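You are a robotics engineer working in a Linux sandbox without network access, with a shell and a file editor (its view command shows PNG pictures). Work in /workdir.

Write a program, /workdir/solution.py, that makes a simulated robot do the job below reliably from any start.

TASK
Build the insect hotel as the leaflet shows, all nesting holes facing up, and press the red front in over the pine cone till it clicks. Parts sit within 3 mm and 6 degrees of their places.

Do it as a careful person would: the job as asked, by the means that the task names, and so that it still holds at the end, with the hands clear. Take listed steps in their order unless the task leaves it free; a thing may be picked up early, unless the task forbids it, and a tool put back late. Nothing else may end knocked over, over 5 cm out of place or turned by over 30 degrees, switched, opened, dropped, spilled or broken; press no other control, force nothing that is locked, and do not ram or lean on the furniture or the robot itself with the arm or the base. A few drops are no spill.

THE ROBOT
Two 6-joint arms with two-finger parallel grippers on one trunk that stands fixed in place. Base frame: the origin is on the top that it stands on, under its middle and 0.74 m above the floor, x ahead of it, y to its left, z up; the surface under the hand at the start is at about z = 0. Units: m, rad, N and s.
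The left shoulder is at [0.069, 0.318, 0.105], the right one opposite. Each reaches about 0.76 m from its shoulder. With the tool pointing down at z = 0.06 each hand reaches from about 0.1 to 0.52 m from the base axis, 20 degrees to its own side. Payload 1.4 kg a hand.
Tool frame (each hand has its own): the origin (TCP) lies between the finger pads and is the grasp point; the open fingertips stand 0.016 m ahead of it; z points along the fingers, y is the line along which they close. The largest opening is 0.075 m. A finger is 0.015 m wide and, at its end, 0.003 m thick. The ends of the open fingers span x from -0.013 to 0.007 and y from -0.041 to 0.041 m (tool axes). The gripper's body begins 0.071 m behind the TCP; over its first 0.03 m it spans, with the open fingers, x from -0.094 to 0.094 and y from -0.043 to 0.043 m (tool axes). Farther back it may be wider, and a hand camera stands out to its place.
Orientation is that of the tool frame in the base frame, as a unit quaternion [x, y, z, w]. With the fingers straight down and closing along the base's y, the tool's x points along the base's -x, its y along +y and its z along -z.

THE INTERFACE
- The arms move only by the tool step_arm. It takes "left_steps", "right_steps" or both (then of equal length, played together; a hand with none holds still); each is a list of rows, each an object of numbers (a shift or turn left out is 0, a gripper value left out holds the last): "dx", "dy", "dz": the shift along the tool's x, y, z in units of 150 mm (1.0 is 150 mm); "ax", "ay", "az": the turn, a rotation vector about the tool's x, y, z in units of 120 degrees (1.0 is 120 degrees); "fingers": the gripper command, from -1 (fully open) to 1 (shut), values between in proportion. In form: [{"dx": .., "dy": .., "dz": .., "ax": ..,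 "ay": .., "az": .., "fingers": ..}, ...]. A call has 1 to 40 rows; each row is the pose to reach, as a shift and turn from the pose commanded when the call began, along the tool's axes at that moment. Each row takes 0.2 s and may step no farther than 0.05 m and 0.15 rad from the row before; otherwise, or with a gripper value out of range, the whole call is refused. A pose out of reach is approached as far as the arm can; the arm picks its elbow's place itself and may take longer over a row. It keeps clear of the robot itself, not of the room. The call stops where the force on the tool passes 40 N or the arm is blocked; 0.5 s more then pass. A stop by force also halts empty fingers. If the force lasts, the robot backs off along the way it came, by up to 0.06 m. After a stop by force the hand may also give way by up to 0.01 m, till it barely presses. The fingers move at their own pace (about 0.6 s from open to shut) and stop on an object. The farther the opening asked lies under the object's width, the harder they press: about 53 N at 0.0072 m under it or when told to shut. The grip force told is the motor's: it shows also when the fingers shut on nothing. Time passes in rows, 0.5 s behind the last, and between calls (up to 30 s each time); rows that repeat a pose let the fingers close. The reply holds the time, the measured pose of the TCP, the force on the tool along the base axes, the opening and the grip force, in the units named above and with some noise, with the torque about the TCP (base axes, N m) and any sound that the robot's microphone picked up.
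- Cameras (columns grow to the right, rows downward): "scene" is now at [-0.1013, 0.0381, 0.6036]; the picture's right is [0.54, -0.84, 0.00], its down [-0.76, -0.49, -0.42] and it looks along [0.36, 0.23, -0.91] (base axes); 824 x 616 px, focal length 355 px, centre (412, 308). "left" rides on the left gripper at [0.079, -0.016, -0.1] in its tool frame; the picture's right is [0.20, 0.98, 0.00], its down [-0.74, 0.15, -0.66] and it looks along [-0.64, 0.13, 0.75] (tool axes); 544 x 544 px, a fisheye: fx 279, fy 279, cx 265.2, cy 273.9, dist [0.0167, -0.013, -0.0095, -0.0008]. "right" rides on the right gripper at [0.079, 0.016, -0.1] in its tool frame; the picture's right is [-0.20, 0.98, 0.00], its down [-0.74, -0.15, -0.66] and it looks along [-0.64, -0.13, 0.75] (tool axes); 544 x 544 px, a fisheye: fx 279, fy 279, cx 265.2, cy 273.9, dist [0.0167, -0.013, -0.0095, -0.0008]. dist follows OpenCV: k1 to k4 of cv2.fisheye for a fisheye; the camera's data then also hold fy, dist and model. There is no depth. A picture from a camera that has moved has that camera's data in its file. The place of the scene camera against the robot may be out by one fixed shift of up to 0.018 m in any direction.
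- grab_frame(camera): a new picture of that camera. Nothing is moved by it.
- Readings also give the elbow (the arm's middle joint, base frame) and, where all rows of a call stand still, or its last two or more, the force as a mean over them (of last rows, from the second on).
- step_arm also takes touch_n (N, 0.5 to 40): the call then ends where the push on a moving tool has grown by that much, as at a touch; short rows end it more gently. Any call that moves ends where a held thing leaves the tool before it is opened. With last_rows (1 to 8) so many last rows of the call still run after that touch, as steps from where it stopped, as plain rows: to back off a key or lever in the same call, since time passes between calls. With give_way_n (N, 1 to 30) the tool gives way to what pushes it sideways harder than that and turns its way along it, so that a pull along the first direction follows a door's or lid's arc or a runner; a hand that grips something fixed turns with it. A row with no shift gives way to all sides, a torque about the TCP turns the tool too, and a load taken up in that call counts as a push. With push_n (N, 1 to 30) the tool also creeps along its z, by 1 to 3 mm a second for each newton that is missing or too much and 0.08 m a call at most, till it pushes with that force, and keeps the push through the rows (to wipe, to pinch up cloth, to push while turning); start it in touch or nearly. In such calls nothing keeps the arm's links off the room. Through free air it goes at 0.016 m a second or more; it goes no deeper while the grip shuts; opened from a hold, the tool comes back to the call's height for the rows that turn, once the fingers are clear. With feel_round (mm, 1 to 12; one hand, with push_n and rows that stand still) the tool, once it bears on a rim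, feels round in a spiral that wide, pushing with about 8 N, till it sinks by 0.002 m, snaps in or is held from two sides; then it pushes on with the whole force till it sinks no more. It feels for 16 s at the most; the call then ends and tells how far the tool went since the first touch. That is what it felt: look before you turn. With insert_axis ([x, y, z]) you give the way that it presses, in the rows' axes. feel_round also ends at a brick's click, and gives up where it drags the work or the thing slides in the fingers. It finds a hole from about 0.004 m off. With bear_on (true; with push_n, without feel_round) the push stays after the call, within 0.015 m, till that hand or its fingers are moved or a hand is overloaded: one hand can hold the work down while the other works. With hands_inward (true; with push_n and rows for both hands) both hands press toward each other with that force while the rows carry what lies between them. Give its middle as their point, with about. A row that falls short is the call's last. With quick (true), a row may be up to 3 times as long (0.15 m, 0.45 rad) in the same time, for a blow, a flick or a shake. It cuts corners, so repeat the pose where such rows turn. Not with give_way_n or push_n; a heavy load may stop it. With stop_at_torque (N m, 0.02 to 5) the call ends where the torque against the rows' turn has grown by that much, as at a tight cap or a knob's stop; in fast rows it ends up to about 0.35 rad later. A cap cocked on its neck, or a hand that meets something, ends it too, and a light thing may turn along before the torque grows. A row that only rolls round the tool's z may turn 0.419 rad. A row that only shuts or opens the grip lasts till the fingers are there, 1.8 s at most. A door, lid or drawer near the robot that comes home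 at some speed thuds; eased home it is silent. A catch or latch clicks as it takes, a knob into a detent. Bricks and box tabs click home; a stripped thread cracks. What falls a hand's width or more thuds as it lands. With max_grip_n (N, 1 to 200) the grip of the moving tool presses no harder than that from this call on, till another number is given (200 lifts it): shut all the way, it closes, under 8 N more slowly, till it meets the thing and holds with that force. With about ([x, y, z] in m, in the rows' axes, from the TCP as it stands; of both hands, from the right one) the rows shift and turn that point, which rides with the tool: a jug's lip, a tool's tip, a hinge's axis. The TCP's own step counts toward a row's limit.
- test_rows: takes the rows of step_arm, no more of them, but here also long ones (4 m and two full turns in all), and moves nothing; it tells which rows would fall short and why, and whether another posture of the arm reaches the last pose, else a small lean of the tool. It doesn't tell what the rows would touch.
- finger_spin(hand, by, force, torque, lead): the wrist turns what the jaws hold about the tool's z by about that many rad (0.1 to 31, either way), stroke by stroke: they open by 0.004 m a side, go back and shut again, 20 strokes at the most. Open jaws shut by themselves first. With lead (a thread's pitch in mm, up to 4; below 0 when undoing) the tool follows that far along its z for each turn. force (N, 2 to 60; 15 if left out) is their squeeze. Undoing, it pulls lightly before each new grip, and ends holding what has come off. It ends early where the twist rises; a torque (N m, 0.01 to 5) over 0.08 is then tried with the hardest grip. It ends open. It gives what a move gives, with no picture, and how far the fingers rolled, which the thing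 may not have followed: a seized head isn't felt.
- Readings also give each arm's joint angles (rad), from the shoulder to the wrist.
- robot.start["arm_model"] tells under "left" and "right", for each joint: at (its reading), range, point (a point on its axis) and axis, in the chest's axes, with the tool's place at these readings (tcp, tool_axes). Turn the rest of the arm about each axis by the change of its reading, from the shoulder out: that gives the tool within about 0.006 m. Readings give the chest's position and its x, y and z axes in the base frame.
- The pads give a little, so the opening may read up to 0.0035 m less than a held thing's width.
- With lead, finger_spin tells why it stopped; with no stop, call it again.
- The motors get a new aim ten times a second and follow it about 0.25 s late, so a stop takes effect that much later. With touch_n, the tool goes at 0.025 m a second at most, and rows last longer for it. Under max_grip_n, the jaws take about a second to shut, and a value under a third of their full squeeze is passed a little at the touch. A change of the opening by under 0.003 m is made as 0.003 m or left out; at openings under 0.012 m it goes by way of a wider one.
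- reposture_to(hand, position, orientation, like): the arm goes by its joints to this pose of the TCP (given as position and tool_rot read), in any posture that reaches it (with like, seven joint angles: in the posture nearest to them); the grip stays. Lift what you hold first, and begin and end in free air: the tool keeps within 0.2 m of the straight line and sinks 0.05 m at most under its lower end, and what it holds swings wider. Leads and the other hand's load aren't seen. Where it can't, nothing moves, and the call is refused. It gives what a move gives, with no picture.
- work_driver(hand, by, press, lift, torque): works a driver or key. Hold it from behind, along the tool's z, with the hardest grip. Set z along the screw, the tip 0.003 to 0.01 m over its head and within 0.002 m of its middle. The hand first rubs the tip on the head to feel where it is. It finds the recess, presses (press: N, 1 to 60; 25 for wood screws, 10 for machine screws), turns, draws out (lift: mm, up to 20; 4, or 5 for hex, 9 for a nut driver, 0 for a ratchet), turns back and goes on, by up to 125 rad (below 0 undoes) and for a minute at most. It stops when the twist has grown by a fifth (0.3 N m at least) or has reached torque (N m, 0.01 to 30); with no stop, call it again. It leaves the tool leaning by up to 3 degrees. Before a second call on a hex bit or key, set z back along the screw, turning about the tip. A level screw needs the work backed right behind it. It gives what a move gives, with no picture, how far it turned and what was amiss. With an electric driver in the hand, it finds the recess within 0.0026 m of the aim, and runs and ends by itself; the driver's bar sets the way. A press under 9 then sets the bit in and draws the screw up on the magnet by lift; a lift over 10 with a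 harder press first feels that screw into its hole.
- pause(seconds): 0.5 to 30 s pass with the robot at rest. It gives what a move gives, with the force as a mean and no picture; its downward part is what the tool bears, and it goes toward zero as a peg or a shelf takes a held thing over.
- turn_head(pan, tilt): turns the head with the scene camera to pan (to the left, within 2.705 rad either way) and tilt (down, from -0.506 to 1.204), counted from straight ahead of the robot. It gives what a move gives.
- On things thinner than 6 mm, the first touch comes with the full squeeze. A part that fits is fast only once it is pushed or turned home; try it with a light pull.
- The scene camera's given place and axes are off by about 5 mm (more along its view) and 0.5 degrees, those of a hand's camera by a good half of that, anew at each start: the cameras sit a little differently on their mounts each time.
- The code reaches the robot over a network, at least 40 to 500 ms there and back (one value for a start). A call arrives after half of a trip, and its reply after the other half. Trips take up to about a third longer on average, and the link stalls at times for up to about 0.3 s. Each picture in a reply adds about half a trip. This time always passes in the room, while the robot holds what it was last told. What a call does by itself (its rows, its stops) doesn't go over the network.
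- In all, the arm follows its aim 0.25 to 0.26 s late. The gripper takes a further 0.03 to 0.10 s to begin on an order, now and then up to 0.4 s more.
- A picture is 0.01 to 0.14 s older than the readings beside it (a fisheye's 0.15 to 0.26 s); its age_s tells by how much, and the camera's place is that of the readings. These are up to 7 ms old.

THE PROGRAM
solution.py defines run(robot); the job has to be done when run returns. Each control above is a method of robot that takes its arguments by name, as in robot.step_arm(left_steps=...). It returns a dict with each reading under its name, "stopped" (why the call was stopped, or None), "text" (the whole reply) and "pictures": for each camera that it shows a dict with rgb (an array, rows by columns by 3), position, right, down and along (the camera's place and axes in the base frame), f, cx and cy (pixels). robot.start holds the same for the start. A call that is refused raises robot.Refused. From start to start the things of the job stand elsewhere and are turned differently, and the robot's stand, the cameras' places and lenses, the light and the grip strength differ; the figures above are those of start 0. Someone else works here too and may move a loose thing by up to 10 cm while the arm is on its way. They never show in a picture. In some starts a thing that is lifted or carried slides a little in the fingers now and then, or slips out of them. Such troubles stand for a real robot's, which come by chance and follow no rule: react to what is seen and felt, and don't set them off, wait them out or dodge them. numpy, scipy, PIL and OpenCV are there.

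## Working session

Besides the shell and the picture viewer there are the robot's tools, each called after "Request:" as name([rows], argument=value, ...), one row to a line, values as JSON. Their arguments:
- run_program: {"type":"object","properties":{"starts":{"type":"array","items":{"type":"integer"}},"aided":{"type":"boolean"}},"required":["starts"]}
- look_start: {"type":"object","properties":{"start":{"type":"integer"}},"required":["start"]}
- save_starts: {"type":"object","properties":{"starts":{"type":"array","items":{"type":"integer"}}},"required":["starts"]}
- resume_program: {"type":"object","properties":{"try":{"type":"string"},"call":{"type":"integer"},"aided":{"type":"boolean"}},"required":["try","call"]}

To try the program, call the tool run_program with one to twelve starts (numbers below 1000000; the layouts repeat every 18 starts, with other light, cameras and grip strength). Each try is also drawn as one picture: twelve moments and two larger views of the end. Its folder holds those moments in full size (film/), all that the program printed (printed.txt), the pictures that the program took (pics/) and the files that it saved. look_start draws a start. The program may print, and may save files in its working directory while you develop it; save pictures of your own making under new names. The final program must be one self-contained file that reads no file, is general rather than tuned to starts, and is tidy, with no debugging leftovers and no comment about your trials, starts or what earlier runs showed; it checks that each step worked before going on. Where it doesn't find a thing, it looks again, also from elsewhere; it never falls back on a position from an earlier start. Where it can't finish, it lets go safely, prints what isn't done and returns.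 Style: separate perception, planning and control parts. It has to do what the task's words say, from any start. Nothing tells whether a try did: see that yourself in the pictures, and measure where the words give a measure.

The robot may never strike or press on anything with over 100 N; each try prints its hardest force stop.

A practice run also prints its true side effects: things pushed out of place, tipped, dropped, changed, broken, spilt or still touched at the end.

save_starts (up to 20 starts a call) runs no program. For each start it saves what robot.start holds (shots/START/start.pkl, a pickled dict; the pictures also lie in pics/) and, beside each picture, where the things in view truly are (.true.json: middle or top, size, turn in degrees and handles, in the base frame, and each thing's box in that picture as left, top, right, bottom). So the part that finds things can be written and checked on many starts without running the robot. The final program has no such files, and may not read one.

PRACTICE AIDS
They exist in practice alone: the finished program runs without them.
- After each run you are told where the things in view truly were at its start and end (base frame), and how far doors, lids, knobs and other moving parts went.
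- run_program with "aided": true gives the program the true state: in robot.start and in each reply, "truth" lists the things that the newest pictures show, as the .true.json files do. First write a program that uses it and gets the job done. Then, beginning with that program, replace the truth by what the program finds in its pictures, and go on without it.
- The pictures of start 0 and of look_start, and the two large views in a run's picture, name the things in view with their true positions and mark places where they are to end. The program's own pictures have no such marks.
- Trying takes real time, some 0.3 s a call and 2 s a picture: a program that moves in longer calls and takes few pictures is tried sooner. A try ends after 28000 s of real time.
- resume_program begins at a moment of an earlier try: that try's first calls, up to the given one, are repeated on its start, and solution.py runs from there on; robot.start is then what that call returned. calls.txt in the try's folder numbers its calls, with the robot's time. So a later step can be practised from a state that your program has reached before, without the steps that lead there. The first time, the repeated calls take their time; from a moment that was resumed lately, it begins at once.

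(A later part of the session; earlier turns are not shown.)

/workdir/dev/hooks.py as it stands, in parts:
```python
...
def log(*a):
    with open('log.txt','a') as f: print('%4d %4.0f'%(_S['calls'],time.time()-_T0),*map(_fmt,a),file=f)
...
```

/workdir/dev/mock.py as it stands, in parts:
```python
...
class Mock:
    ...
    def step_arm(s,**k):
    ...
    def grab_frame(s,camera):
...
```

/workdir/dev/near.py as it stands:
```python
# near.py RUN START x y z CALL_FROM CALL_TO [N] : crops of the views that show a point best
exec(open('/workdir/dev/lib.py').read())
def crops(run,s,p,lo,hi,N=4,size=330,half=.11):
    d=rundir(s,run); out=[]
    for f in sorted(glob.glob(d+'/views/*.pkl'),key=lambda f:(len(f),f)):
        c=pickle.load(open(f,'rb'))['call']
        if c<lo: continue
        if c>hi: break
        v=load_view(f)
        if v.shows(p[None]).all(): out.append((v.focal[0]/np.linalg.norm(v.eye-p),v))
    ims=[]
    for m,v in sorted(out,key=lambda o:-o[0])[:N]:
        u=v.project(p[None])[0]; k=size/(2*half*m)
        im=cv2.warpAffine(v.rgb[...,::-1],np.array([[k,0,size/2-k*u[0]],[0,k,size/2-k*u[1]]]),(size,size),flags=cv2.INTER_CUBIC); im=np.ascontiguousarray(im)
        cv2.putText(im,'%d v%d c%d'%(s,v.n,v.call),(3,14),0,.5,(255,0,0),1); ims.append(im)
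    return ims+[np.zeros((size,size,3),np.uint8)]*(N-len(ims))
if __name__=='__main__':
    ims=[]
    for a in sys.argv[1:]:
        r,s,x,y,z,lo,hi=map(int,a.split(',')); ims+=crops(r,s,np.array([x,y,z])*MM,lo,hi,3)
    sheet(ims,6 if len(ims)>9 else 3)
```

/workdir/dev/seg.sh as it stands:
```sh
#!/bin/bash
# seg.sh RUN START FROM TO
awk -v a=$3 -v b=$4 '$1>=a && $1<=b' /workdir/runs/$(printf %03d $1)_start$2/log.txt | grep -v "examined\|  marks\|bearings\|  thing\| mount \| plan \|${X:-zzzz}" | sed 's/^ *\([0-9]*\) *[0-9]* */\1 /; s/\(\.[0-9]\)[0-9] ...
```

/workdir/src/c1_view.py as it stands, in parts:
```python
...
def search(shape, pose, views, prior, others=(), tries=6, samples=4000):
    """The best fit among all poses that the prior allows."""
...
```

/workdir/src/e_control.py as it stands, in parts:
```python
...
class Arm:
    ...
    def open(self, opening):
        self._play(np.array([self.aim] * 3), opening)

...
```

```bash
cd /workdir && cat src/f1_workshop.py src/c3_scene.py
```

```text
# =============================================================================
# The job
# =============================================================================

class Workshop:
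    """The robot at its table: moves the arms through free air and keeps the scene up to date."""

    def __init__(self, robot):
        self.robot = robot
        self.arms = [Arm(robot, hand) for hand in HANDS]
        self.scene = None
        self.table_colours = {}

    def other(self, arm):
        return self.arms[arm is self.arms[0]]

    def obstacles(self, arm, without=None):
        """What stands in this arm's way while the other one is parked."""
        other = self.other(arm)
        frames = other.model.frames(other.rest)
        parked = [apply(frames[joint], shape.corners) for joint, shape in [*ARM_LINKS, (-1, gripper_shape(FULL_OPENING))]]
        return Obstacles(self.scene.bodies(without) + parked)

    def travel(self, arm, posture, opening=None):
        """Takes the arm to a posture through free air, after the other one has made room."""
        if posture is not arm.rest:
            self.park(self.other(arm))
        arm.confirm_aim()
        if not arm.swing(Router(arm, self.obstacles(arm, arm.held)).route(arm.angles, posture), opening):
            raise Mishap(f"the {arm.hand} arm was stopped on its way")

    def park(self, arm):
        if np.abs(arm.angles - arm.rest).max() > 0.1:
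            self.travel(arm, arm.rest)

    def stand_back(self):
        for arm in self.arms * 2 if self.scene else ():
            with contextlib.suppress(Mishap, self.robot.Refused):
                self.park(arm)

    def get_ready(self):
        """Clears the view, finds the hotel and measures both arms against it. Returns the views taken."""
        for arm in self.arms:
            arm.swing([arm.aim - [0, 0.3, 0, 0, 0, 0], arm.rest], FULL_OPENING)
            arm.confirm_aim()
        for pan in (None, 0.0, 0.6, -0.6):
            if pan is not None:
                self.robot.turn_head(pan=pan, tilt=1.05)
            hotel = find_hotel(View(self.robot.grab_frame(camera="scene")["pictures"]["scene"]))
            if hotel is not None:
                break
        else:
            raise Mishap("the hotel's frame isn't to be seen")
        self.scene = Scene(hotel)
        log("hotel", hotel)  # dev
        views = [view for arm in self.arms for view in self.calibrate(arm)]
        self.scene.robot = make_pose(np.mean([arm.model.errors[:3] for arm in self.arms], axis=0) * [1, 1, 0])
        return views

    def calibrate(self, arm):
        middle = apply(self.scene.hotel, [0.02, 0, 0.05])
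        postures, eyes = viewpoints(arm, middle, (0.19, 0.27), self.obstacles(arm))
        chosen = spread_out(postures * [2, 1, 1, 1, 1.5, 0.7], np.argmax(eyes[:, 2] - 0.1 * np.abs(postures[:, 4:]).sum(axis=1)), 8)
        views = []
        for index in chosen[:1] + sorted(chosen[1:], key=lambda index: postures[index, 5]):
            self.travel(arm, postures[index])
            views.append(self.hand_view(arm))
            self.take_bearings(arm, views[-1], HOTEL_IN_JIG if arm.model.sightings else HOTEL, self.scene.hotel)
        if len(arm.model.sightings) < 4:
            raise Mishap(f"the {arm.hand} hand's camera doesn't find the hotel")
        arm.model.mount = find_mount(views[:4], arm.opening, arm.model.mount)
        arm.model.solve()
        log("mount", arm.model.mount, arm.model.errors * 1e3)  # dev
        for view in views:
            view.pose = arm.model.camera(view.angles)
        return views

    def take_bearings(self, arm, view, shape, pose):
        """Lets the arm's calibration learn from where a shape of known pose shows in the view."""
        prior = carried(view.certainty, view.pose, pose)
        others = self.scene.shapes()[shape is not TRAY:]
        if len(arm.model.sightings) < 8:
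            fit = search(shape, pose, [view], prior, others)
        else:
            fit = Fit(shape, pose, [view], prior, 12, others)
        log("bearings", arm.hand, fit.support, fit.count, difference(pose @ inverse(fit.pose) @ arm.tool, arm.tool) * 1e3)  # dev
        if fit.support > (0.4 if shape is TRAY else 0.55) and fit.count > 60:
            arm.model.learn(view.angles, pose @ inverse(fit.pose) @ view.pose, carried(fit.information, pose, view.pose))
            view.pose = arm.model.camera(view.angles)

    def hand_view(self, arm):
        view = View(arm.picture())
        view.angles = arm.angles
        view.pose, view.certainty = arm.model.camera(view.angles), arm.model.certainty(view.angles)
        return self._prepared(view, arm.hand)

    def scene_view(self):
        view = self._prepared(View(self.robot.grab_frame(camera="scene")["pictures"]["scene"]), "scene")
        fit = search(HOTEL_IN_JIG, self.scene.jig, [view], spread(12 * MM, 0.01), tries=3)
        view.pose = self.scene.jig @ inverse(fit.pose) @ view.pose
        return view

    def _prepared(self, view, camera):
        view.blockers = [blocker for arm in self.arms for blocker in arm_blockers(arm, camera)]
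        points = apply(self.scene.jig, grid((-0.2, 0.2), (-0.55, 0.55), 0.015))
        colours = table_colours(view, points[self.scene.off_the_mat(points) > 0.025])
        colours = self.table_colours[camera] = np.vstack([colours, self.table_colours.get(camera, view.white)])[:2000]
        view.white = white_of(colours)
        keep_view(view, camera)  # dev
        return view


class Lookout:
    """Looks for the parts and keeps the scene up to date."""

    def __init__(self, shop):
        self.shop, self.scene = shop, shop.scene
        self.last_seen = []

    def look_at(self, point, merit, distances=(0.22, 0.3), sights=AHEAD):
        """A list with the view of a point from the eye that has the most merit, or an empty one."""
        options = []
        for arm in self.shop.arms:
            postures, eyes = viewpoints(arm, point, distances, self.shop.obstacles(arm), sights)
            merits = merit(eyes) - 0.05 * np.abs(postures[:, 4:]).sum(axis=1) - 0.02 * np.abs(postures - arm.angles).max(axis=1)
            options += [(merits[index], arm, postures[index]) for index in np.argsort(-merits)[:2]]
        for _, arm, posture in sorted(options, key=lambda option: -option[0]):
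            with contextlib.suppress(Mishap):
                self.shop.travel(arm, posture)
                view = self.shop.hand_view(arm)
                self.shop.take_bearings(arm, view, TRAY, self.scene.jig)
                return [view]
        return []

    def look_anew(self, point, views):
        """Adds a view of the point from a side that the other views don't have."""
        sides = [unit(view.eye - point) for view in views
                 if np.linalg.norm(view.eye - point) < 0.35 and view.shows(point[None], self.scene.shapes()[:1]).all()]

        def novelty(eyes):
            sights = unit(eyes - point)
            return sights[:, 2] + 1.5 * np.min([np.linalg.norm(sights - side, axis=1) for side in sides] or 0, axis=0)

        views += self.look_at(point, novelty)

    def survey(self, views=(), wanted=KINDS):
        """Looks for the missing parts: where they were last seen, all over the table, and at what seems doubtful."""
        for arm in self.shop.arms:
            self.shop.park(arm)
        views = [*views, self.shop.scene_view()]
        table = list(apply(self.scene.jig, [(x, y, 0.03) for y in (-0.45, -0.22, 0.22, 0.45) for x in (-0.12, 0.12)]))
        between = list(apply(self.scene.jig, [(0, 0.36, 0.03), (0.1, 0.33, 0.03), (-0.17, 0, 0.03), (0, -0.33, 0.03)]))
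        doubtful = []
        for places in (self.last_seen * 3, doubtful, table, doubtful, between, doubtful):
            if places and any(self.scene.missing(kind) for kind in wanted):
                for place in places:
                    self.look_anew(place, views)
                finder = Finder(self.scene, views)
                doubtful[:] = [place for kind in KINDS if self.scene.missing(kind) for place in finder.find(kind)[:2] * 2]
                log("survey", len(views), "missing", [kind.name for kind in KINDS if self.scene.missing(kind)])  # dev
        self.last_seen = []
        for thing in self.scene.loose():
            if thing.kind.marks and not thing.ends_known:
                thing.turn_right_way_round(views, self.scene)
            log("  thing", thing.kind.name, thing.pose, thing.ends_known)  # dev

    def find_ends(self, thing):
        """Looks at a part from several sides until it is clear where its holes, key or tip are. Tells whether it is."""
        kind, others, views = thing.kind, self.scene.shapes(thing), []
        if kind is CONE:
            for _ in range(2 if thing.pose[2, 2] > 0.9 else 4):
                self.look_anew(thing.position, views)
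            thing.pose, thing.ends_known = fit_cone(self.scene, thing.position, views, others).pose if views else thing.pose, True
            log("ends", kind.name, thing.pose, true_state(thing))  # dev
            return True
        obstacles, poses = Obstacles(self.scene.bodies(thing)), thing.pose @ kind.lookalikes

        def frontal(eyes):
            spots, normals = apply(poses, kind.marks[1].mean(axis=0)[None])[:, 0], poses[:, :3, :3] @ kind.marked_face
            sights = unit(eyes[:, None] - spots)
            lines = spots[:, None] + sights[:, :, None] * np.arange(0.01, 0.15, 0.004)[:, None]
            slants = (np.sum(sights * normals, axis=2) * (obstacles.headroom(lines, 1) > 0)).max(axis=1, initial=0)
            clearness = slants * 0.5 / np.linalg.norm(eyes - thing.position, axis=1)
            return slants + clearness - 0.5 * sum(np.linalg.norm(eyes - view.eye, axis=1) < 0.05 for view in views)

        for lead in [1.0] * (len(poses) + 1) + [0.3]:
            views += self.look_at(thing.position, frontal, (0.18, 0.32), AHEAD + BESIDE_THE_FINGERS)
            poses = thing.turn_right_way_round(views, self.scene, lead)
            log("ends", kind.name, thing.pose, len(poses))  # dev
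            if thing.ends_known:
                return True
        return False

    def forget(self, thing):
        log("forget", thing.kind.name, thing.pose)  # dev
        self.scene.things.remove(thing)
        self.scene.lost_at[thing.kind] = np.append(thing.position[:2], 0.03)
        self.last_seen.append(self.scene.lost_at[thing.kind])

    def notice_moves(self, view, seen):
        """Forgets the loose parts that are no longer in their places, as far as this view shows."""
        for thing in [thing for thing in self.scene.loose() if thing is not seen]:
            tints = tints_within(thing.kind, thing.pose, [view], self.scene.shapes(thing))
            near = view.fisheye is None or np.linalg.norm(view.eye - thing.position) < 0.3
            if near and len(tints) > 15 and has_colour(tints, ANY_PART).mean() < 0.45:
                self.forget(thing)

    def look_closely(self, arm, thing):
        """Measures a part on the table from the hand that hovers over it."""
        view, kind, others = self.shop.hand_view(arm), thing.kind, self.scene.shapes(thing)
        edged, lean = [view.for_edges_of(kind)], 0.003 if kind.scaly else 0.015
        fit = Fit(kind.shape, thing.pose, edged, spread((3 * MM, 3 * MM, lean / 15), (lean, lean, 0.04)), 6, others)
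        if fit.support < 0.6:
            fit = search(kind.shape, thing.pose, edged, spread((6 * MM, 6 * MM, lean / 15), (lean, lean, 0.1)), others, 3, 1500)
        solid = has_colour(tints_within(kind, fit.pose, [view], others), ANY_PART)
        log("closely", kind.name, fit.pose, fit.support, solid.mean(), difference(fit.pose, thing.pose) * 1e3, view.n)  # dev
        if fit.support > 0.45 and len(solid) and solid.mean() > 0.65:
            thing.pose = fit.pose
        else:
            self.forget(thing)
        self.notice_moves(view, thing)
        self.notice_moves(self.shop.scene_view(), thing)
        if self.last_seen:
            raise Mishap("a part isn't where it was")

    def look_in_hand(self, arm, view):
        """Measures how the part sits between the fingers, unless its outline is too ragged. Tells whether all is well."""
        kind, tool = arm.held.kind, arm.tool
        if kind.scaly:
            return True
        pose, views, fit = tool @ arm.grip, [view], None
        for slide, sink, swing in ((2 * MM, 0.8 * MM, 0.05), (5 * MM, 4 * MM, 0.2), (8 * MM, 6 * MM, 0.6)):
            prior = carried(spread((slide, 0.6 * MM, sink), (0.012, swing, 0.012), tool), tool @ PINCH, pose)
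            if fit is None:
                fit = Fit(kind.shape, pose, views, prior, 6)
            elif fit.support < kind.clarity:
                fit = max(fit, search(kind.shape, pose, views, prior), key=lambda other: other.support + swing / 4 * (other is fit))
        log("in hand", fit.support, fit.count, difference(inverse(tool) @ fit.pose, arm.grip) * 1e3, view.n)  # dev
        if fit.support > 0.4:
            arm.grip = inverse(tool) @ fit.pose
        arm.held.pose = tool @ arm.grip
        log("   ", true_state(arm.held))  # dev
        return fit.support > 0.4

    def look_at_hotel(self, view):
        """The hotel's pose as a hand finds it from where it is. It is loose in its jig, so the scene follows it."""
        hotel, others = self.scene.hotel, self.scene.shapes()[1:]
        doubt = np.linalg.inv(carried(view.certainty, view.pose, hotel))
        slide = np.diag([2 * MM, MM, 0, 0, 0, 0.01]) ** 2
        fit = Fit(HOTEL, hotel, [view], np.linalg.inv(doubt + slide), 6, others)
        if fit.support < 0.6:
            fit = search(HOTEL, hotel, [view], np.linalg.inv(doubt + 25 * slide), others)
        log("hotel", fit.support, fit.count, difference(fit.pose, self.scene.jig) * 1e3, view.n)  # dev
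        if fit.support < 0.4:
            raise Mishap("the hotel isn't where it was")
        self.scene.move_hotel(level_pose(*fit.pose[:2, 3], 0, yaw_of(fit.pose)))
        return fit.pose

    def look_into_hotel(self, thing, views):
        """The pose of a part that was put in, or None if it isn't there. While it seems amiss, more views are added."""
        kind = thing.kind
        for more in (False, True, True):
            if more:
                self.look_anew(apply(thing.pose, [0, 0, kind.top]), views)
            with contextlib.suppress(Mishap):
                found = self.look_at_hotel(views[-1])
                views[-1].in_hotel = inverse(found) @ views[-1].pose
            placed = [copy.copy(view) for view in views if view.in_hotel is not None]
            for view in placed:
                view.pose = self.scene.hotel @ view.in_hotel
            edged, wanted, others = [view.for_edges_of(kind) for view in placed], thing.pose, self.scene.shapes(thing)
            lean = 0.005 if kind.scaly else 0.03
            fit = Fit(kind.shape, wanted, edged, spread((2 * MM, 2 * MM, lean / 15), lean), 6, others)
            if fit.support < 0.55 and edged:
                wider = search(kind.shape, wanted, edged, spread((5 * MM, 5 * MM, lean / 6), 3 * lean), others)
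                fit = wider if wider.support > fit.support + 0.1 else fit
            log("SEATED", kind.name, fit.support, difference(fit.pose, wanted) * 1e3, true_state(thing), views[-1].n)  # dev
            holes = shows_marks(kind, fit.pose, placed, others) if kind.shape.on_hole.any() else 1
            log("  holes", holes)  # dev
            if fit.support > (0.45 if kind.scaly else 0.55) and holes >= 1 and self.scene.sits_well(thing, fit.pose):
                break
        if fit.support > 0.35:
            return fit.pose @ (UPSIDE_DOWN if holes <= -1 else UPRIGHT)
        is_in_shadow = kind.scaly and placed and looks_scaly(tints_within(kind, wanted, placed, others)).sum() > 4
        return wanted if is_in_shadow else None

    def misplaced_parts(self):
        """A last look at the hotel: those of its visible parts that don't sit well."""
        views = []
        self.look_anew(apply(self.scene.hotel, [0.02, 0, 0.07]), views)
        hidden = (CONE, SHORT_DIVIDER, LONG_DIVIDER)
        things = [thing for thing in self.scene.things if views and thing.seat and thing.kind not in hidden]
        poses = [self.look_into_hotel(thing, views) for thing in things]
        return [thing for thing, pose in zip(things, poses) if pose is None or not self.scene.sits_well(thing, pose)]


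class Thing:
    """One part. `seat` is set once it sits in the hotel, `ends_known` once it is clear which way round it is."""

    def __init__(self, kind, pose):
        self.kind, self.pose = kind, pose
        self.seat, self.troubles = None, 0
        self.ends_known = kind.marks is None and kind is not CONE

    def turn_right_way_round(self, views, scene, lead=1.0):
        """Takes on the likeliest of the poses that differ only in where the holes or the key are.

        Returns those that the views don't rule out.
        """
        poses, others = self.pose @ self.kind.lookalikes, scene.shapes(self)
        verdicts = np.array([-1.0 if pose[2, 2] < -0.9 and scene.is_in_a_stand(pose)
                             else shows_marks(self.kind, pose, views, others) for pose in poses])
        second, best = np.sort(verdicts)[-2:]
        self.pose, self.ends_known = poses[verdicts.argmax()], best >= max(1, second + 0.5) or second <= -lead < best
        if self.ends_known:
            views = best_views(views, self.kind.shape, self.pose, others)
            self.pose = Fit(self.kind.shape, self.pose, views, spread(2 * MM, 0.02), 6, others).pose
        return poses[verdicts > -1]

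    @property
    def position(self):
        return self.pose[:3, 3]

    @property
    def corners(self):
        return apply(self.pose, self.kind.shape.corners)


class Scene:
    """All that is known about what stands where. `lost_at` tells for a kind of part where one was last lost."""

    ROBOT = [box((-130, 30), (-32, 32), (0, 750)), turned_body([(60, 0), (60, 60)])]
    ROBOT += [turned_body([(46, 0), (46, 140)], (60, y)) for y in (-300, 300)]
    ROBOT += [box((22, 98), (y - 102, y + 102), (0, 12)) for y in (-300, 300)]

    def __init__(self, hotel):
        self.jig = self.hotel = hotel
        self.robot = np.eye(4)
        self.things, self.lost_at = [], {}

    def move_hotel(self, pose):
        for thing in self.things:
            if thing.seat:
                thing.pose = pose @ inverse(self.hotel) @ thing.pose
        self.hotel = pose

    def shapes(self, without=None):
        return [(HOTEL, self.hotel)] + [(thing.kind.shape, thing.pose) for thing in self.things if thing is not without]

    def bodies(self, without=None):
        """The corners of each convex body that an arm must keep off."""
        groups = [(self.ROBOT, self.robot), (TRAY.solids + BACKDROP, self.jig)]
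        groups += [(shape.solids, pose) for shape, pose in self.shapes(without)]
        return [apply(pose, solid.corners) for solids, pose in groups for solid in solids]

    def occupied(self, points, depth):
        """Which points lie this deep in something."""
        shapes = [(HOTEL_BULK, self.hotel), (TRAY, self.jig), *self.shapes()[1:]]
        return np.any([shape.distance(apply(inverse(pose), points)) < -depth for shape, pose in shapes], axis=0)

    def off_the_mat(self, points):
        """How far the points lie beside the mat; negative over it."""
        local, corners = apply(inverse(self.jig), points)[..., :2], TRAY.solids[0].corners[:, :2]
        return np.maximum(corners.min(axis=0) - local, local - corners.max(axis=0)).max(axis=-1)

    def ground(self, points):
        """The height of table, mat, rack or stands under these points."""
        local, heights = apply(inverse(self.jig), points)[..., :2], np.zeros(points.shape[:-1])
        for solid in TRAY.solids:
            low, high = solid.corners.min(axis=0), solid.corners.max(axis=0)
            heights[np.all((local > low[:2]) & (local < high[:2]), axis=-1)] = high[2]
        return heights

    def slope(self, point, radius):
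        """A level vector toward where the ground around the point is higher; zero if it is even."""
        ring = apply(turn(2, np.arange(24) * 15 * DEG), [[1.0, 0, 0]])[:, 0]
        return (self.ground(point + radius * ring) @ ring).round(6)

    def is_in_a_stand(self, pose):
        beside = apply(pose, MM * np.array([(42 * end, 9 * side, -30 * pose[2, 2]) for end in SIDES for side in SIDES]))
        return np.mean(self.ground(beside) > (MAT_TOP + 9) * MM) >= 0.5

    def is_at_the_hotel(self, thing):
        """Whether the part is in the hotel, on it, or where a roof board is to go."""
        x, y, _ = apply(inverse(self.hotel), thing.position)
        return HOTEL_BULK.distance(np.array([x, y, 0.03])) < (25 if x > GABLE_BASE * MM else 10) * MM

    def sits_well(self, thing, pose):
        """Whether a part in this pose would be in its seat."""
        error = inverse(self.hotel @ thing.seat.pose) @ pose
        return np.linalg.norm(error[:2, 3]) < thing.seat.slack and error[2, 3] < 4 * MM and error[2, 2] > np.cos(8 * DEG)

    def empty_seats(self):
        return [seat for seat in SEATS if not any(thing.seat is seat for thing in self.things)]

    def loose(self, kind=None):
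        return [thing for thing in self.things if not thing.seat and kind in (None, thing.kind)]

    def missing(self, kind):
        return sum(seat.kind is kind for seat in SEATS) - sum(thing.kind is kind for thing in self.things)


def grid(xs, ys, step):
    """Points at z = 0 that fill a rectangle."""
    return np.stack(np.meshgrid(np.arange(*xs, step), np.arange(*ys, step), [0.0]), axis=-1).reshape(-1, 3)


def table_colours(view, points):
    """The colours with which these points of the table show."""
    pixels = view.project(points[view.shows(points)]).astype(int)
    return view.rgb[pixels[:, 1], pixels[:, 0]].astype(float)


def white_of(colours):
    """The bare table's colour, from samples of which some lie in shadow or on other things."""
    colours = colours[colours.min(axis=1) >= np.percentile(colours.min(axis=1), 40)] + 1
    return np.median(colours / colours[:, 1:2], axis=0) * np.median(colours[:, 1])


def find_hotel(view):
    """The hotel's pose on the table as the scene camera shows it, or None."""
    view.white = white_of(table_colours(view, grid((0.05, 0.16), (-0.2, 0.2), 0.01)))
    places = grid((0.15, 0.55), (-0.5, 0.5), 0.01)
    inside = grid((-0.06, 0.1), (-0.08, 0.09), 0.02) + [0, 0, 0.045]
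    wooden = has_colour(view.tints(places[:, None] + inside), HOTEL_COLOUR).mean(axis=1)
    for _ in range(4):
        place = places[(wooden >= wooden.max() - 0.03) & (np.linalg.norm(places - places[wooden.argmax()], axis=1) < 0.08)]
        fit = search(HOTEL, make_pose(place.mean(axis=0)), [view], spread((0.02, 0.02, 0.01), (0.01, 0.01, 0.12)), tries=10)
        if fit.support > 0.5:
            return level_pose(*fit.pose[:2, 3], 0, yaw_of(fit.pose))
        wooden[np.linalg.norm(places - place.mean(axis=0), axis=1) < 0.1] = 0
    return None


def find_mount(views, opening, mount):
    """A hand camera's pose in the tool's axes, from where the fingers show in its views."""
    views = [copy.copy(view) for view in views]
    for view in views:
        view.pose, view.blockers = mount, [(FINGER_RAIL, np.eye(4), 0.0)]
    fingers = Shape(finger_solids(opening, FINGER_LOOKS), spacing=2 * MM)
    return inverse(search(fingers, np.eye(4), views, spread(3 * MM, 0.005), tries=4).pose) @ mount


def arm_blockers(arm, camera):
    """The parts of an arm, as things that stand in a camera's way."""
    frames, gripper = arm.model.frames(arm.angles), gripper_shape(round(arm.opening, 3))
    blockers = [(shape, frames[joint], 5 * MM) for joint, shape in ARM_LINKS]
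    if camera == arm.hand:
        return blockers + [(gripper, frames[-1], 1.5 * MM)]
    return blockers + [(gripper, frames[-1], 3 * MM), (CAMERA_MAST, frames[-1], 5 * MM)]
```

```bash
cd /workdir && W=170 dev/seg.sh 25 81 481 565 | cut -c1-190 | head -70
```

```text
481 hotel 0.729 230 [-1.2 1.0 0.2 0.0 -1.6 -4.1] 136
481 SEATED roof board 0.676 [0.6 0.1 0.8 -12.0 0.6 -5.2] T [1.6 -1.7 1.5] tilt 1 136
481 holes 1
481 LEG roof board right <397.8 -323.3 50.7 yaw-0.8 lean-0.5,-2.7> grasp <395.0 -325.2 92.3 yaw178.8 lean10.5,2.5 DOWN> to <194.1 -512.1 39.5 yaw-150.0 lean0.0,0.0>
484 closely roof board <397.5 -324.7 50.0 yaw-0.5 lean0.0,-0.5> 0.637 1 [-0.3 -1.5 -0.6 -38.4 8.8 3.6] 137
489 at grasp [-0.3 -0.0 -1.7] T [0.9 410.8 3.0] tilt 1
490 shut 8.7 8.6 [-0.0 -0.4 -2.6 -3.6 1.2 1.1]
492 in hand 0.429 147 [0.1 -0.2 -0.2 0.7 5.1 2.8] 139
492 T [1.8 411.8 -22.5] tilt 1
495 in hand 0.842 147 [-0.1 -0.0 0.0 1.2 -2.7 -0.0] 140
495 T [202.6 592.8 -9.7] tilt 1
498 put down [1.4 -0.2 -2.4 4.7 -4.7 10.4]
501 LEG roof board right <194.1 -512.1 39.5 yaw-150.0 lean0.0,0.0> grasp <190.9 -513.9 80.7 yaw-150.0 lean17.2,9.8 DOWN> to None
503 closely roof board <204.1 -518.0 39.4 yaw-159.2 lean-0.1,-0.1> 0.199 0.0333 [10.0 -5.9 -0.1 1.4 -0.8 -161.0] 141
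503 forget roof board <194.1 -512.1 39.5 yaw-150.0 lean0.0,0.0>
504 MISHAP a part isn't where it was
512 survey 4 missing
514 ends roof board <175.4 -475.7 11.1 yaw-149.1 lean-30.9,59.1 LYING> 2
516 ends roof board <175.4 -475.7 11.1 yaw-149.1 lean-30.9,59.1 LYING> 2
518 ends roof board <175.4 -475.7 11.1 yaw-149.1 lean-30.9,59.1 LYING> 2
520 ends roof board <175.4 -475.7 11.1 yaw-149.1 lean-30.9,59.1 LYING> 2
522 ends roof board <175.4 -475.7 11.1 yaw-149.1 lean-30.9,59.1 LYING> 2
524 ends roof board <175.4 -475.7 11.1 yaw-149.1 lean-30.9,59.1 LYING> 2
524 forget roof board <175.4 -475.7 11.1 yaw-149.1 lean-30.9,59.1 LYING>
532 survey 4 missing
534 ends roof board <176.2 -475.4 9.6 yaw31.0 lean31.0,-58.9 LYING> 2
536 ends roof board <176.2 -475.4 9.6 yaw31.0 lean31.0,-58.9 LYING> 2
538 ends roof board <176.2 -475.4 9.6 yaw31.0 lean31.0,-58.9 LYING> 2
540 ends roof board <176.2 -475.4 9.6 yaw31.0 lean31.0,-58.9 LYING> 2
542 ends roof board <176.2 -475.4 9.6 yaw31.0 lean31.0,-58.9 LYING> 2
544 ends roof board <176.2 -475.4 9.6 yaw31.0 lean31.0,-58.9 LYING> 2
544 forget roof board <176.2 -475.4 9.6 yaw31.0 lean31.0,-58.9 LYING>
552 survey 4 missing
554 ends roof board <176.3 -475.6 9.7 yaw31.0 lean31.0,-59.0 LYING> 2
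556 ends roof board <176.3 -475.6 9.7 yaw31.0 lean31.0,-59.0 LYING> 2
558 ends roof board <176.3 -475.6 9.7 yaw31.0 lean31.0,-59.0 LYING> 2
560 ends roof board <176.3 -475.6 9.7 yaw31.0 lean31.0,-59.0 LYING> 2
562 ends roof board <176.3 -475.6 9.7 yaw31.0 lean31.0,-59.0 LYING> 2
564 ends roof board <176.3 -475.6 9.7 yaw31.0 lean31.0,-59.0 LYING> 2
564 forget roof board <176.3 -475.6 9.7 yaw31.0 lean31.0,-59.0 LYING>
564 GIVEN UP no roof board is to be found within reach
565 end cpu 206 MB 329
```

```bash
cd /workdir && cat dev/story.py; for r in 15 19 20 22 24 25; do for d in runs/0${r}_start*; do s=${d##*start}; python dev/story.py $r $s 0 300 | awk -v r=$r -v s=$s '/ board /{print r, s, $0}'; done; done | cut -c1-120 > /tmp/boards.txt; wc -l /tmp/boards.txt; grep -v '^24' /tmp/boards.txt | awk '{print}' | python3 -c "
import sys,re
L=[l.rstrip() for l in sys.stdin]
import collections
C=collections.Counter()
for a,b in zip(L,L[1:]):
    m=re.search(r'>\((-?\d+),(-?\d+),(\d+) y(-?\d+) t(\d+)',a)
    if m and '!' not in a and a.split()[:2]==b.split()[:2]:
        bad=\"isn't where\" in b
        C[a.split()[0],bad]+=1
        print(a.split()[:3],a.split()[4],m.groups(),'TOPPLED' if bad else '')
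print(C)
"
```

```text
import sys,re
run,start=int(sys.argv[1]),sys.argv[2]; lo=int(sys.argv[3]) if len(sys.argv)>3 else 0; n=int(sys.argv[4]) if len(sys.argv)>4 else 30
out=[]
def short(p):
    m=re.match(r'<(\S+) (\S+) (\S+) yaw(\S+) lean(\S+),(\S+?)( \w+)?>',p); import math
    a,b=float(m[5]),float(m[6]); t=math.degrees(math.asin(min(1,math.hypot(math.sin(math.radians(a)),math.sin(math.radians(b))))))
    return '(%.0f,%.0f,%.0f y%.0f t%.0f%s)'%(*map(float,m.groups()[:4]),t,'D' if m[7]==' DOWN' else '')
for l in open('/workdir/runs/%03d_start%s/log.txt'%(run,start)):
    w=l.split()
    if len(w)<3 or not w[0].isdigit() or int(w[0])<lo: continue
    P=re.findall(r'<[^>]*>',l)
    if w[2]=='LEG': out.append('%s %s %s%s'%(w[0],' '.join(l.split('<')[0].split()[-2:])[:-3],short(P[0]),'>'+short(P[2]) if len(P)>2 else '>seat'))
    elif not out: continue
    elif w[2]=='DROPPED': out[-1]+=' DROP'+short(P[0])
    elif w[2]=='MISHAP':
        t=' '.join(w[3:]).replace('the ','').replace('fingers ','')[:24]
        if 'DROP' in out[-1] and 'stopped' in l: continue
        out[-1]+=' !' if out[-1].rstrip(' !').endswith(t.strip()) else ' !'+t
    elif w[2]=='GIVEN': out[-1]+=' GIVEN UP'
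    elif w[2]=='SEATED' and not out[-1].endswith(' S'): out[-1]+=' S'
print('\n'.join(o[:170] for o in out[:n])); print('...',len(out))
327 /tmp/boards.txt
['15', '18', '616'] ri ('216', '2', '52', '60', '0') 
['15', '23', '677'] ri ('265', '-179', '52', '-60', '0') 
['15', '23', '726'] ri ('172', '-538', '40', '30', '0') 
['15', '26', '406'] ri ('298', '-376', '40', '-120', '0') 
['15', '27', '639'] ri ('120', '-136', '40', '0', '0') 
['15', '27', '770'] ri ('300', '-182', '52', '-60', '0') 
['15', '28', '435'] ri ('369', '53', '52', '0', '0') TOPPLED
['15', '28', '502'] ri ('232', '-532', '40', '-150', '0') 
['15', '29', '674'] ri ('304', '-366', '40', '-120', '0') 
['15', '30', '464'] ri ('295', '-372', '40', '-120', '0') 
['19', '19', '523'] ri ('121', '-137', '40', '30', '0') 
['19', '20', '435'] ri ('81', '130', '40', '-30', '0') 
['19', '20', '470'] ri ('166', '-531', '40', '30', '0') 
['19', '22', '518'] ri ('316', '-356', '40', '-120', '0') 
['19', '32', '750'] ri ('161', '-161', '40', '-60', '0') 
['19', '32', '788'] ri ('205', '-537', '40', '30', '0') 
['19', '33', '604'] ri ('140', '-147', '40', '-60', '0') 
['19', '33', '665'] ri ('200', '-522', '40', '-150', '0') 
['19', '34', '500'] ri ('137', '-143', '40', '-30', '0') 
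['19', '34', '539'] ri ('121', '-563', '40', '180', '0') 
['19', '53', '400'] ri ('160', '-153', '40', '-60', '0') 
['19', '53', '441'] ri ('101', '-468', '40', '30', '0') 
['20', '36', '501'] ri ('217', '-4', '52', '60', '0') 
['20', '39', '416'] ri ('288', '-256', '52', '-60', '0') 
['20', '39', '484'] l ('275', '434', '40', '0', '0') 
['20', '39', '520'] ri ('197', '-541', '40', '-150', '0') 
['20', '41', '494'] ri ('292', '-175', '52', '-60', '0') 
['20', '41', '532'] ri ('201', '-520', '40', '-150', '0') 
['20', '42', '490'] ri ('107', '-605', '40', '180', '0') 
['20', '43', '442'] ri ('268', '36', '52', '60', '0') 
['20', '45', '445'] ri ('83', '-122', '40', '180', '0') 
['20', '45', '482'] ri ('186', '-527', '40', '-150', '0') 
['20', '46', '533'] ri ('379', '51', '52', '0', '0') 
['20', '46', '594'] ri ('242', '-534', '40', '-150', '0') 
['20', '49', '430'] ri ('284', '26', '52', '60', '0') 
['22', '37', '535'] ri ('286', '-92', '52', '-60', '0') 
['22', '37', '574'] ri ('315', '29', '52', '60', '0') 
['22', '38', '430'] ri ('304', '-178', '52', '-60', '0') 
['22', '38', '464'] ri ('197', '-523', '40', '30', '0') 
['22', '40', '462'] ri ('296', '3', '52', '0', '0') 
['22', '40', '493'] ri ('327', '-357', '40', '-120', '0') TOPPLED
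['22', '50', '570'] ri ('133', '144', '40', '-30', '0') 
['22', '50', '637'] ri ('133', '144', '40', '-30', '0') 
['22', '50', '800'] l ('102', '519', '4', '-120', '90') 
['22', '50', '816'] l ('300', '-245', '52', '-120', '0') 
['22', '51', '572'] ri ('154', '-150', '40', '-60', '0') 
['22', '51', '608'] ri ('199', '-524', '40', '-150', '0') 
['22', '52', '458'] ri ('159', '-155', '40', '-60', '0') 
['22', '52', '496'] ri ('159', '-575', '40', '30', '0') 
['22', '65', '624'] ri ('299', '-14', '52', '0', '0') 
['22', '65', '752'] ri ('299', '-14', '52', '0', '0') 
['22', '65', '817'] ri ('299', '-374', '40', '-120', '0') 
['22', '66', '505'] ri ('356', '-11', '52', '0', '0') 
['22', '66', '540'] ri ('312', '-371', '40', '-120', '0') 
['22', '71', '385'] ri ('117', '137', '40', '-30', '0') 
['22', '71', '422'] ri ('198', '-523', '40', '30', '0') 
['25', '72', '474'] ri ('240', '7', '52', '60', '0') 
['25', '73', '524'] ri ('293', '73', '52', '30', '0') 
['25', '73', '561'] ri ('293', '43', '52', '60', '0') 
['25', '74', '448'] ri ('158', '-152', '40', '-60', '0') 
['25', '74', '515'] ri ('191', '-541', '40', '30', '0') 
['25', '75', '397'] ri ('289', '-165', '52', '-60', '0') 
['25', '75', '434'] ri ('200', '-510', '40', '-150', '0') 
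['25', '76', '467'] ri ('300', '-3', '52', '0', '0') TOPPLED
['25', '76', '502'] ri ('269', '-182', '52', '-60', '0') TOPPLED
['25', '76', '546'] ri ('313', '-303', '40', '0', '0') TOPPLED
['25', '76', '610'] l ('91', '74', '72', '-60', '90') 
['25', '76', '637'] ri ('284', '-183', '52', '-60', '0') 
['25', '77', '637'] ri ('269', '-180', '52', '-60', '0') 
['25', '77', '676'] ri ('195', '-525', '40', '-150', '0') 
['25', '78', '604'] ri ('107', '-573', '72', '-90', '90') 
['25', '78', '621'] ri ('179', '-3', '72', '60', '90') 
['25', '78', '637'] l ('374', '28', '52', '-90', '0') TOPPLED
['25', '78', '681'] ri ('107', '-588', '40', '0', '0') 
['25', '78', '736'] ri ('179', '-3', '72', '60', '90') 
['25', '78', '755'] l ('374', '28', '52', '-90', '0') TOPPLED
['25', '79', '460'] ri ('260', '-3', '52', '60', '0') 
['25', '80', '460'] ri ('296', '5', '52', '0', '0') 
['25', '80', '497'] ri ('324', '-370', '40', '90', '0') 
['25', '81', '443'] ri ('273', '-168', '52', '-60', '0') 
['25', '81', '481'] ri ('194', '-512', '40', '-150', '0') TOPPLED
Counter({('22', False): 20, ('25', False): 19, ('20', False): 13, ('19', False): 12, ('15', False): 9, ('25', True): 6, ('15', True): 1, ('22', True): 1})
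```

```bash
cd /workdir; python3 - <<'E'
import re,glob
L=[l.rstrip() for l in open('/tmp/boards.txt')]
for a,b in zip(L,L[1:]):
    m=re.search(r'>\((-?\d+),(-?\d+),(\d+) y(-?\d+) t0',a)
    if m and '!' not in a and a.split()[:2]==b.split()[:2] and a.split()[0] in('25','24'):
        r,s,c=a.split()[:3]; c2=int(b.split()[2])
        g=p=ih=''
        for l in open('/workdir/runs/0%s_start%s/log.txt'%(r,s)):
            w=l.split()
            if w and w[0].isdigit() and int(c)<=int(w[0])<c2:
                if w[2]=='LEG' and not g: g=re.findall(r'<[^>]*>',l)[1].split('lean')[1]
                if w[2]=='put': p=l.split('down')[1].strip()
                if w[2]=='in': ih=' '.join(w[4:-1])
        print(r,s,c,'TOP' if "isn't where" in b else '   ',g[:12],p,ih)
E
grep -n -A12 "^49[5-9]\|^50[01]" runs/025_start81/log.txt | grep -v "^--" | cut -c1-200 | sed -n 1,22p
```

```text
Traceback (most recent call last):
  File "<stdin>", line 11, in <module>
IndexError: list index out of range
```

```bash
cd /workdir && cat > dev/topple.py <<'E'
import re,glob,sys
L=[l.rstrip() for l in open('/tmp/boards.txt')]
for a,b in zip(L,L[1:]):
    m=re.search(r'>\((-?\d+),(-?\d+),(\d+) y(-?\d+) t0',a)
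    if m and '!' not in a and a.split()[:2]==b.split()[:2] and a.split()[0] in sys.argv[1:]:
        r,s,c=a.split()[:3]; c2=int(b.split()[2])
        g=p=ih=''
        for l in open('/workdir/runs/0%s_start%s/log.txt'%(r,s)):
            w=l.split()
            if len(w)>2 and w[0].isdigit() and int(c)<=int(w[0])<c2:
                if w[2]=='LEG' and not g: g=re.findall(r'<[^>]*>',l)[1].split('lean')[1]
                if w[2]=='put': p=l.split('down')[1].strip()
                if w[2]=='in': ih=' '.join(w[4:-1])
        print(r,s,c,'TOP' if "isn't where" in b else '   ',g[:12],p,ih)
E
python dev/topple.py 25; cat dev/seg.sh; awk '$1>=493 && $1<=503' runs/025_start81/log.txt | cut -c1-220
```

```text
25 72 474     9.6,-0.1 DOW [-1.05 0.44 -0.18 1.28 2.71 1.77] 0.624 146 [0.07 0.22 -0.65 0.92 -0.47 -0.59]
25 73 524     20.6,-0.3 DO [-0.52 0.56 0.56 2.81 -0.97 1.27] 0.623 156 [-0.39 0.18 -0.41 0.63 -0.52 -1.73]
25 73 561     10.0,7.7 DOW [-1.10 1.03 -0.45 -2.62 -1.24 0.26] 0.5 146 [0.1 0.2 0.1 0.2 -5.7 -2.5]
25 74 448     -0.2,0.8 DOW [0.9 -0.2 -2.0 4.6 -6.4 5.1] 0.875 117 [0.2 -0.0 0.5 2.2 7.3 -3.1]
25 74 515     9.4,1.0 DOWN [3.2 -1.6 -1.8 -7.1 -12.0 6.4] 0.873 146 [-0.0 -0.1 -0.6 4.7 20.1 8.7]
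25 75 397     9.8,1.7 DOWN [0.1 -0.2 -2.0 0.8 -3.9 4.8] 0.707 156 [-0.3 -0.3 0.6 -5.4 -2.3 0.8]
25 75 434     10.4,2.5 DOW [-0.30 0.06 -1.43 -0.08 -1.53 -0.49] 0.826 154 [-0.28 -0.06 0.07 -0.86 -0.22 -0.72]
25 76 467 TOP 19.2,-0.5 DO [-0.5 0.8 -0.2 6.1 -3.0 1.3] 0.607 152 [-0.1 0.2 -0.5 3.0 -0.6 -3.7]
25 76 502 TOP 9.9,-1.4 DOW [-0.3 0.7 -0.1 -0.4 0.8 -4.2] 0.678 145 [-0.2 -0.4 1.0 -8.0 -1.5 0.5]
25 76 546 TOP 6.2,83.6 LYI [-0.2 -0.1 3.7 1.3 -1.4 0.5] 0.796 155 [0.3 0.2 0.7 19.1 -8.4 -1.2]
25 76 637     -29.2,45.4 D [-0.5 0.3 0.5 -4.6 -1.2 -0.1] 0.773 118 [-0.0 0.0 -0.0 0.8 5.5 1.3]
25 77 637     10.0,-0.6 DO [-0.50 0.70 -1.18 2.32 -1.92 0.83] 0.701 148 [-0.4 -0.4 1.0 -4.8 -1.0 0.4]
25 77 676     10.4,2.9 DOW [-0.9 0.6 -1.1 -2.4 -0.1 5.1] 0.834 152 [-0.2 -0.1 -0.2 2.4 -4.3 -0.9]
25 78 637 TOP -22.5,-41.6  [-0.6 -3.0 0.0 -9.2 -1.2 -5.1] 0.538 154 [-0.3 0.4 -0.4 -2.6 -5.6 -7.2]
25 78 681     86.9,3.1 LYI [-0.7 -0.2 1.9 4.0 -2.1 5.0] 0.847 125 [-0.03 0.03 0.20 -0.72 0.46 2.74]
25 78 755 TOP -22.1,-41.7  [0.6 -3.2 -0.2 -1.9 -6.5 -5.7] 0.546 158 [-0.4 0.2 -0.2 -1.3 -6.3 -5.6]
25 79 460     10.1,0.2 DOW [-0.44 -0.01 -0.48 2.93 -1.19 -0.98] 0.641 150 [0.2 0.1 0.3 0.1 -5.9 -0.5]
25 80 460     10.1,0.2 DOW [1.33 -0.77 0.19 0.09 0.44 -3.05] 0.571 147 [-0.2 0.2 -0.3 1.5 -3.8 -4.4]
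25 80 497     10.3,-0.7 DO [2.2 -1.8 1.0 -7.5 -2.6 -6.9] 0.831 149 [-0.4 0.1 -0.0 2.4 -4.1 -5.3]
25 81 443     10.5,-0.5 DO [-1.1 1.4 -2.0 6.2 -13.1 6.6] 0.694 152 [-0.3 -0.4 0.9 -5.4 0.2 -0.2]
25 81 481 TOP 10.5,2.5 DOW [1.4 -0.2 -2.4 4.7 -4.7 10.4] 0.842 147 [-0.16 -0.09 0.04 1.23 -2.71 -0.06]
#!/bin/bash
# seg.sh RUN START FROM TO
awk -v a=$3 -v b=$4 '$1>=a && $1<=b' /workdir/runs/$(printf %03d $1)_start$2/log.txt | grep -v "examined\|  marks\|bearings\|  thing\| mount \| plan \|${X:-zzzz}" | sed 's/^ *\([0-9]*\) *[0-9]* */\1 /; s/\(\.[0-9]\)[0-9]\( \|\]\)/\1\2/g; s/TRUE-believed/T/; s/ \[\]//' | cut -c1-${W:-140}
 495 1698 in hand 0.842 147 [-0.16 -0.09 0.04 1.23 -2.71 -0.06] 140
 495 1698     TRUE-believed [202.6 592.8 -9.7] tilt 1 []
 498 1703 put down [1.4 -0.2 -2.4 4.7 -4.7 10.4]
 501 1708 plan roof board 0.178 [inf 0.1]
 501 1708 LEG roof board right <194.1 -512.1 39.5 yaw-150.0 lean0.0,0.0> grasp <190.9 -513.9 80.7 yaw-150.0 lean17.2,9.8 DOWN> to None
 503 1715 closely roof board <204.1 -518.0 39.4 yaw-159.2 lean-0.1,-0.1> 0.199 0.0333 [10.0 -5.9 -0.1 1.4 -0.8 -161.0] 141
 503 1715 forget roof board <194.1 -512.1 39.5 yaw-150.0 lean0.0,0.0>
```

```bash
cd /workdir && cat dev/hooks.py | head -80; ls runs/025_start81; grep -E "^ *(49[4-9]|50[0-3])\b" runs/025_start81/calls.txt | cut -c1-250; awk '$1>=494 && $1<=503' runs/025_start81/trace.txt | cut -c1-250
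```

```text
import pickle,time,os,traceback,sys
_T0=time.time(); _S=dict(calls=0,views=[],truth={},last=None,n=0)
def _fmt(a):
    if isinstance(a,np.ndarray) and a.shape==(4,4):
        z=a[:3,2]; return '<%.1f %.1f %.1f yaw%.1f lean%.1f,%.1f%s>'%(*(a[:3,3]*1e3),np.degrees(yaw_of(a)),*np.degrees(np.arcsin(np.clip(z[:2],-1,1))),'' if z[2]>.3 else ' LYING' if z[2]>-.3 else ' DOWN')
    if isinstance(a,np.ndarray): return '['+' '.join(('%.1f' if abs(a).max(initial=0)>3.2 else '%.2f')%x for x in a.ravel())+']'
    return '%.3g'%a if isinstance(a,(float,np.floating)) else str(a)
def log(*a):
    with open('log.txt','a') as f: print('%4d %4.0f'%(_S['calls'],time.time()-_T0),*map(_fmt,a),file=f)
def trace_call(arm,n):
    r=arm.reply; x=[f'{k}: {v}' for k,v in r.items() if v and not k.startswith(('left_','right_','left joints','right joints','chest','head','time','text','truth','pictures','stops so far','stopped in'))]
    if x: log('  !',arm.hand,n,*x)
def keep_view(view,cam):
    view.n=_S['n']; _S['n']+=1; view.cam=cam; view.truth=_S['last'].get('truth'); view.call=_S['calls']; _S['views'].append(view); flush_views(18 if view.n<19 else 1)
def flush_views(keep=0):
    os.makedirs('views',exist_ok=True)
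    while len(_S['views'])>keep:
        v=_S['views'].pop(0); d=dict(v.__dict__); d['blockers']=[([s.corners for s in b[0].solids],b[1],b[2]) for b in v.blockers]; d['rgb']=cv2.imencode('.png',v.rgb)[1]; pickle.dump(d,open('views/%03d.pkl'%v.n,'wb'))
class _Rec:
    def __init__(s,r): s.r=r; s.start=r.start; s.Refused=r.Refused
    def __getattr__(s,n):
        def f(**k):
            _S['calls']+=1; r=getattr(s.r,n)(**k); _S['last']=r; return r
        return f
_run=run
def run(robot):
    try: _run(_Rec(robot))
    except BaseException: log(traceback.format_exc()); raise
    finally:
        import resource; flush_views(); log('end cpu',time.process_time(),'MB',resource.getrusage(0).ru_maxrss//1024)
_START=int(os.getcwd().split('start')[-1]) if 'start' in os.getcwd() else 0
_OFF={0:(.35,.25),1:(.4,.2),7:(.4,.2),13:(.4,.2),4:(.4,.1),8:(.4,.1),11:(.4,.1),12:(.4,.1),16:(.4,-.05),10:(.4,-.1),6:(.4,-.2)}.get(_START%18,(.4,0))
PICK={}
def chosen_seats(shop):
    _S['shop']=shop; e=shop.scene.empty_seats; shop.scene.empty_seats=lambda:[s for s in e() if SEATS.index(s) in PICK.get(_START,range(99))]
def true_state(thing):
    T=_S['last'].get('truth') or []; sc=_S['shop'].scene; k=thing.kind
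    H=shift(_OFF[0]-.105,_OFF[1]+.02); mid=(k.shape.corners.min(0)+k.shape.corners.max(0))/2
    p=apply(H@inverse(sc.jig)@thing.pose,mid); c=[t for t in T if t['name']==k.name or k is FRONT and t['name']=='gable front']
    if not c: return ''
    b=min(c,key=lambda t:np.linalg.norm(t['centre']-p)); h=[t for t in T if t['name']=='insect hotel case']
    return 'TRUE-believed %s tilt %s %s'%(_fmt((b['centre']-p)*1e3),b['tilt'],h and (_fmt((h[0]['centre']-H[:3,3])*1e3),h[0].get('turn',h[0].get('yaw'))))
def STEPWISE(seat): return False
calls.txt
film
film.png
log.txt
pics
printed.txt
solution.py
views
494 1344.7 s step_arm
495 1344.9 s grab_frame
496 1347.0 s step_arm
497 1349.2 s step_arm
498 1350.6 s step_arm
499 1352.1 s step_arm
500 1353.5 s step_arm
501 1357.0 s step_arm
502 1365.7 s step_arm
503 1365.9 s grab_frameawk: fatal: cannot open file `runs/025_start81/trace.txt' for reading: No such file or directory
```

```bash
cd /workdir; grep -c . runs/025_start81/log.txt; grep -n "MISHAP\|  !" runs/025_start81/log.txt | cut -c1-150 | head; cat runs/023_*/solution.py | head -40; cat runs/023_*/printed.txt | head -20
```

```text
709
319: 252  989   ! left 23 stopped: stopped in row 22 (left hand): the arm was blocked (arm near the robot's body); the commanded pose is now the measu
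320: 252  989 MISHAP the left arm was stopped on its way
485: 433 1499   ! left 6 heard: snap
541: 504 1716 MISHAP a part isn't where it was
594: 524 1772 MISHAP no plan for roof board
650: 544 1837 MISHAP no plan for roof board
706: 564 1901 MISHAP no plan for roof board
def run(robot):
    r=robot.grab_frame(camera="right")
    print([t for t in r["truth"] if "roof" in t["name"]])
    r=robot.grab_frame(camera="scene")
    print([t for t in r["truth"] if "roof" in t["name"]])
[{'name': 'roof board', 'centre': [0.401, 0.174, 0.053], 'size': [0.146, 0.016, 0.079], 'yaw': -45.0, 'tilt': 0, 'foot_top_z': [0.013, 0.092]}]
[]
```

```bash
cd /workdir && python dev/near.py 25,81,194,-512,40,494,504 25,76,300,-3,52,478,489 25,76,269,-182,52,512,523 && echo ok
```

```text
ok
```

View /workdir/view/a.png

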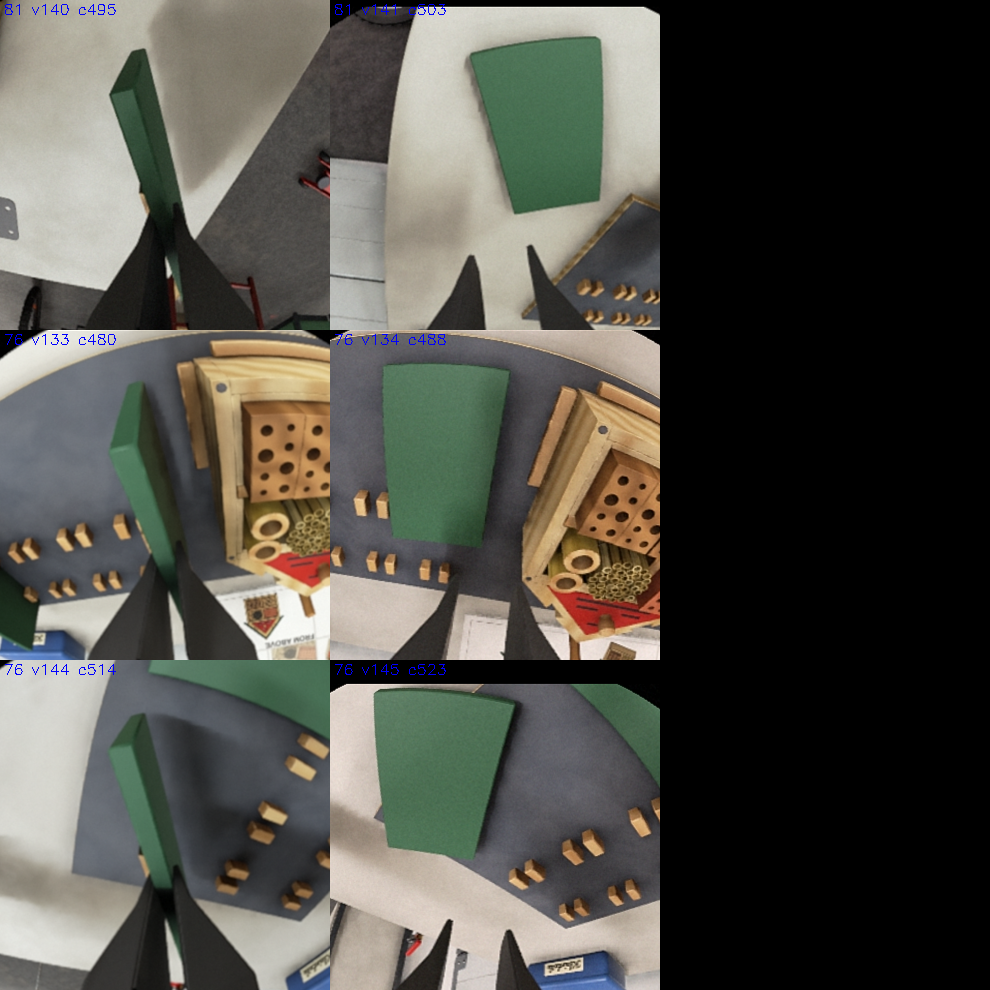

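```bash
cd /workdir; cat > solution.py <<'E'
def run(robot):
    def look(tag):
        r=robot.grab_frame(camera="right")
        print(tag,r["right_position"],r["right_tool_rot"],r["right_width"],r["right_wrist_force"],[(t["centre"],t["yaw"],t["tilt"],t["foot_top_z"]) for t in r["truth"] if "roof" in t["name"] and t["centre"][1]<-0.3])
    look("start")
    for w in (0.0166,0.0286):
        robot.step_arm(right_steps=[{"fingers":1-2*w/0.075},{},{}]); look(w)
    for i in range(6):
        robot.step_arm(right_steps=[{"dz":-0.005/0.15,"dx":0.0008/0.15}]*2); look(i)
E
```

```text
(no output)
```

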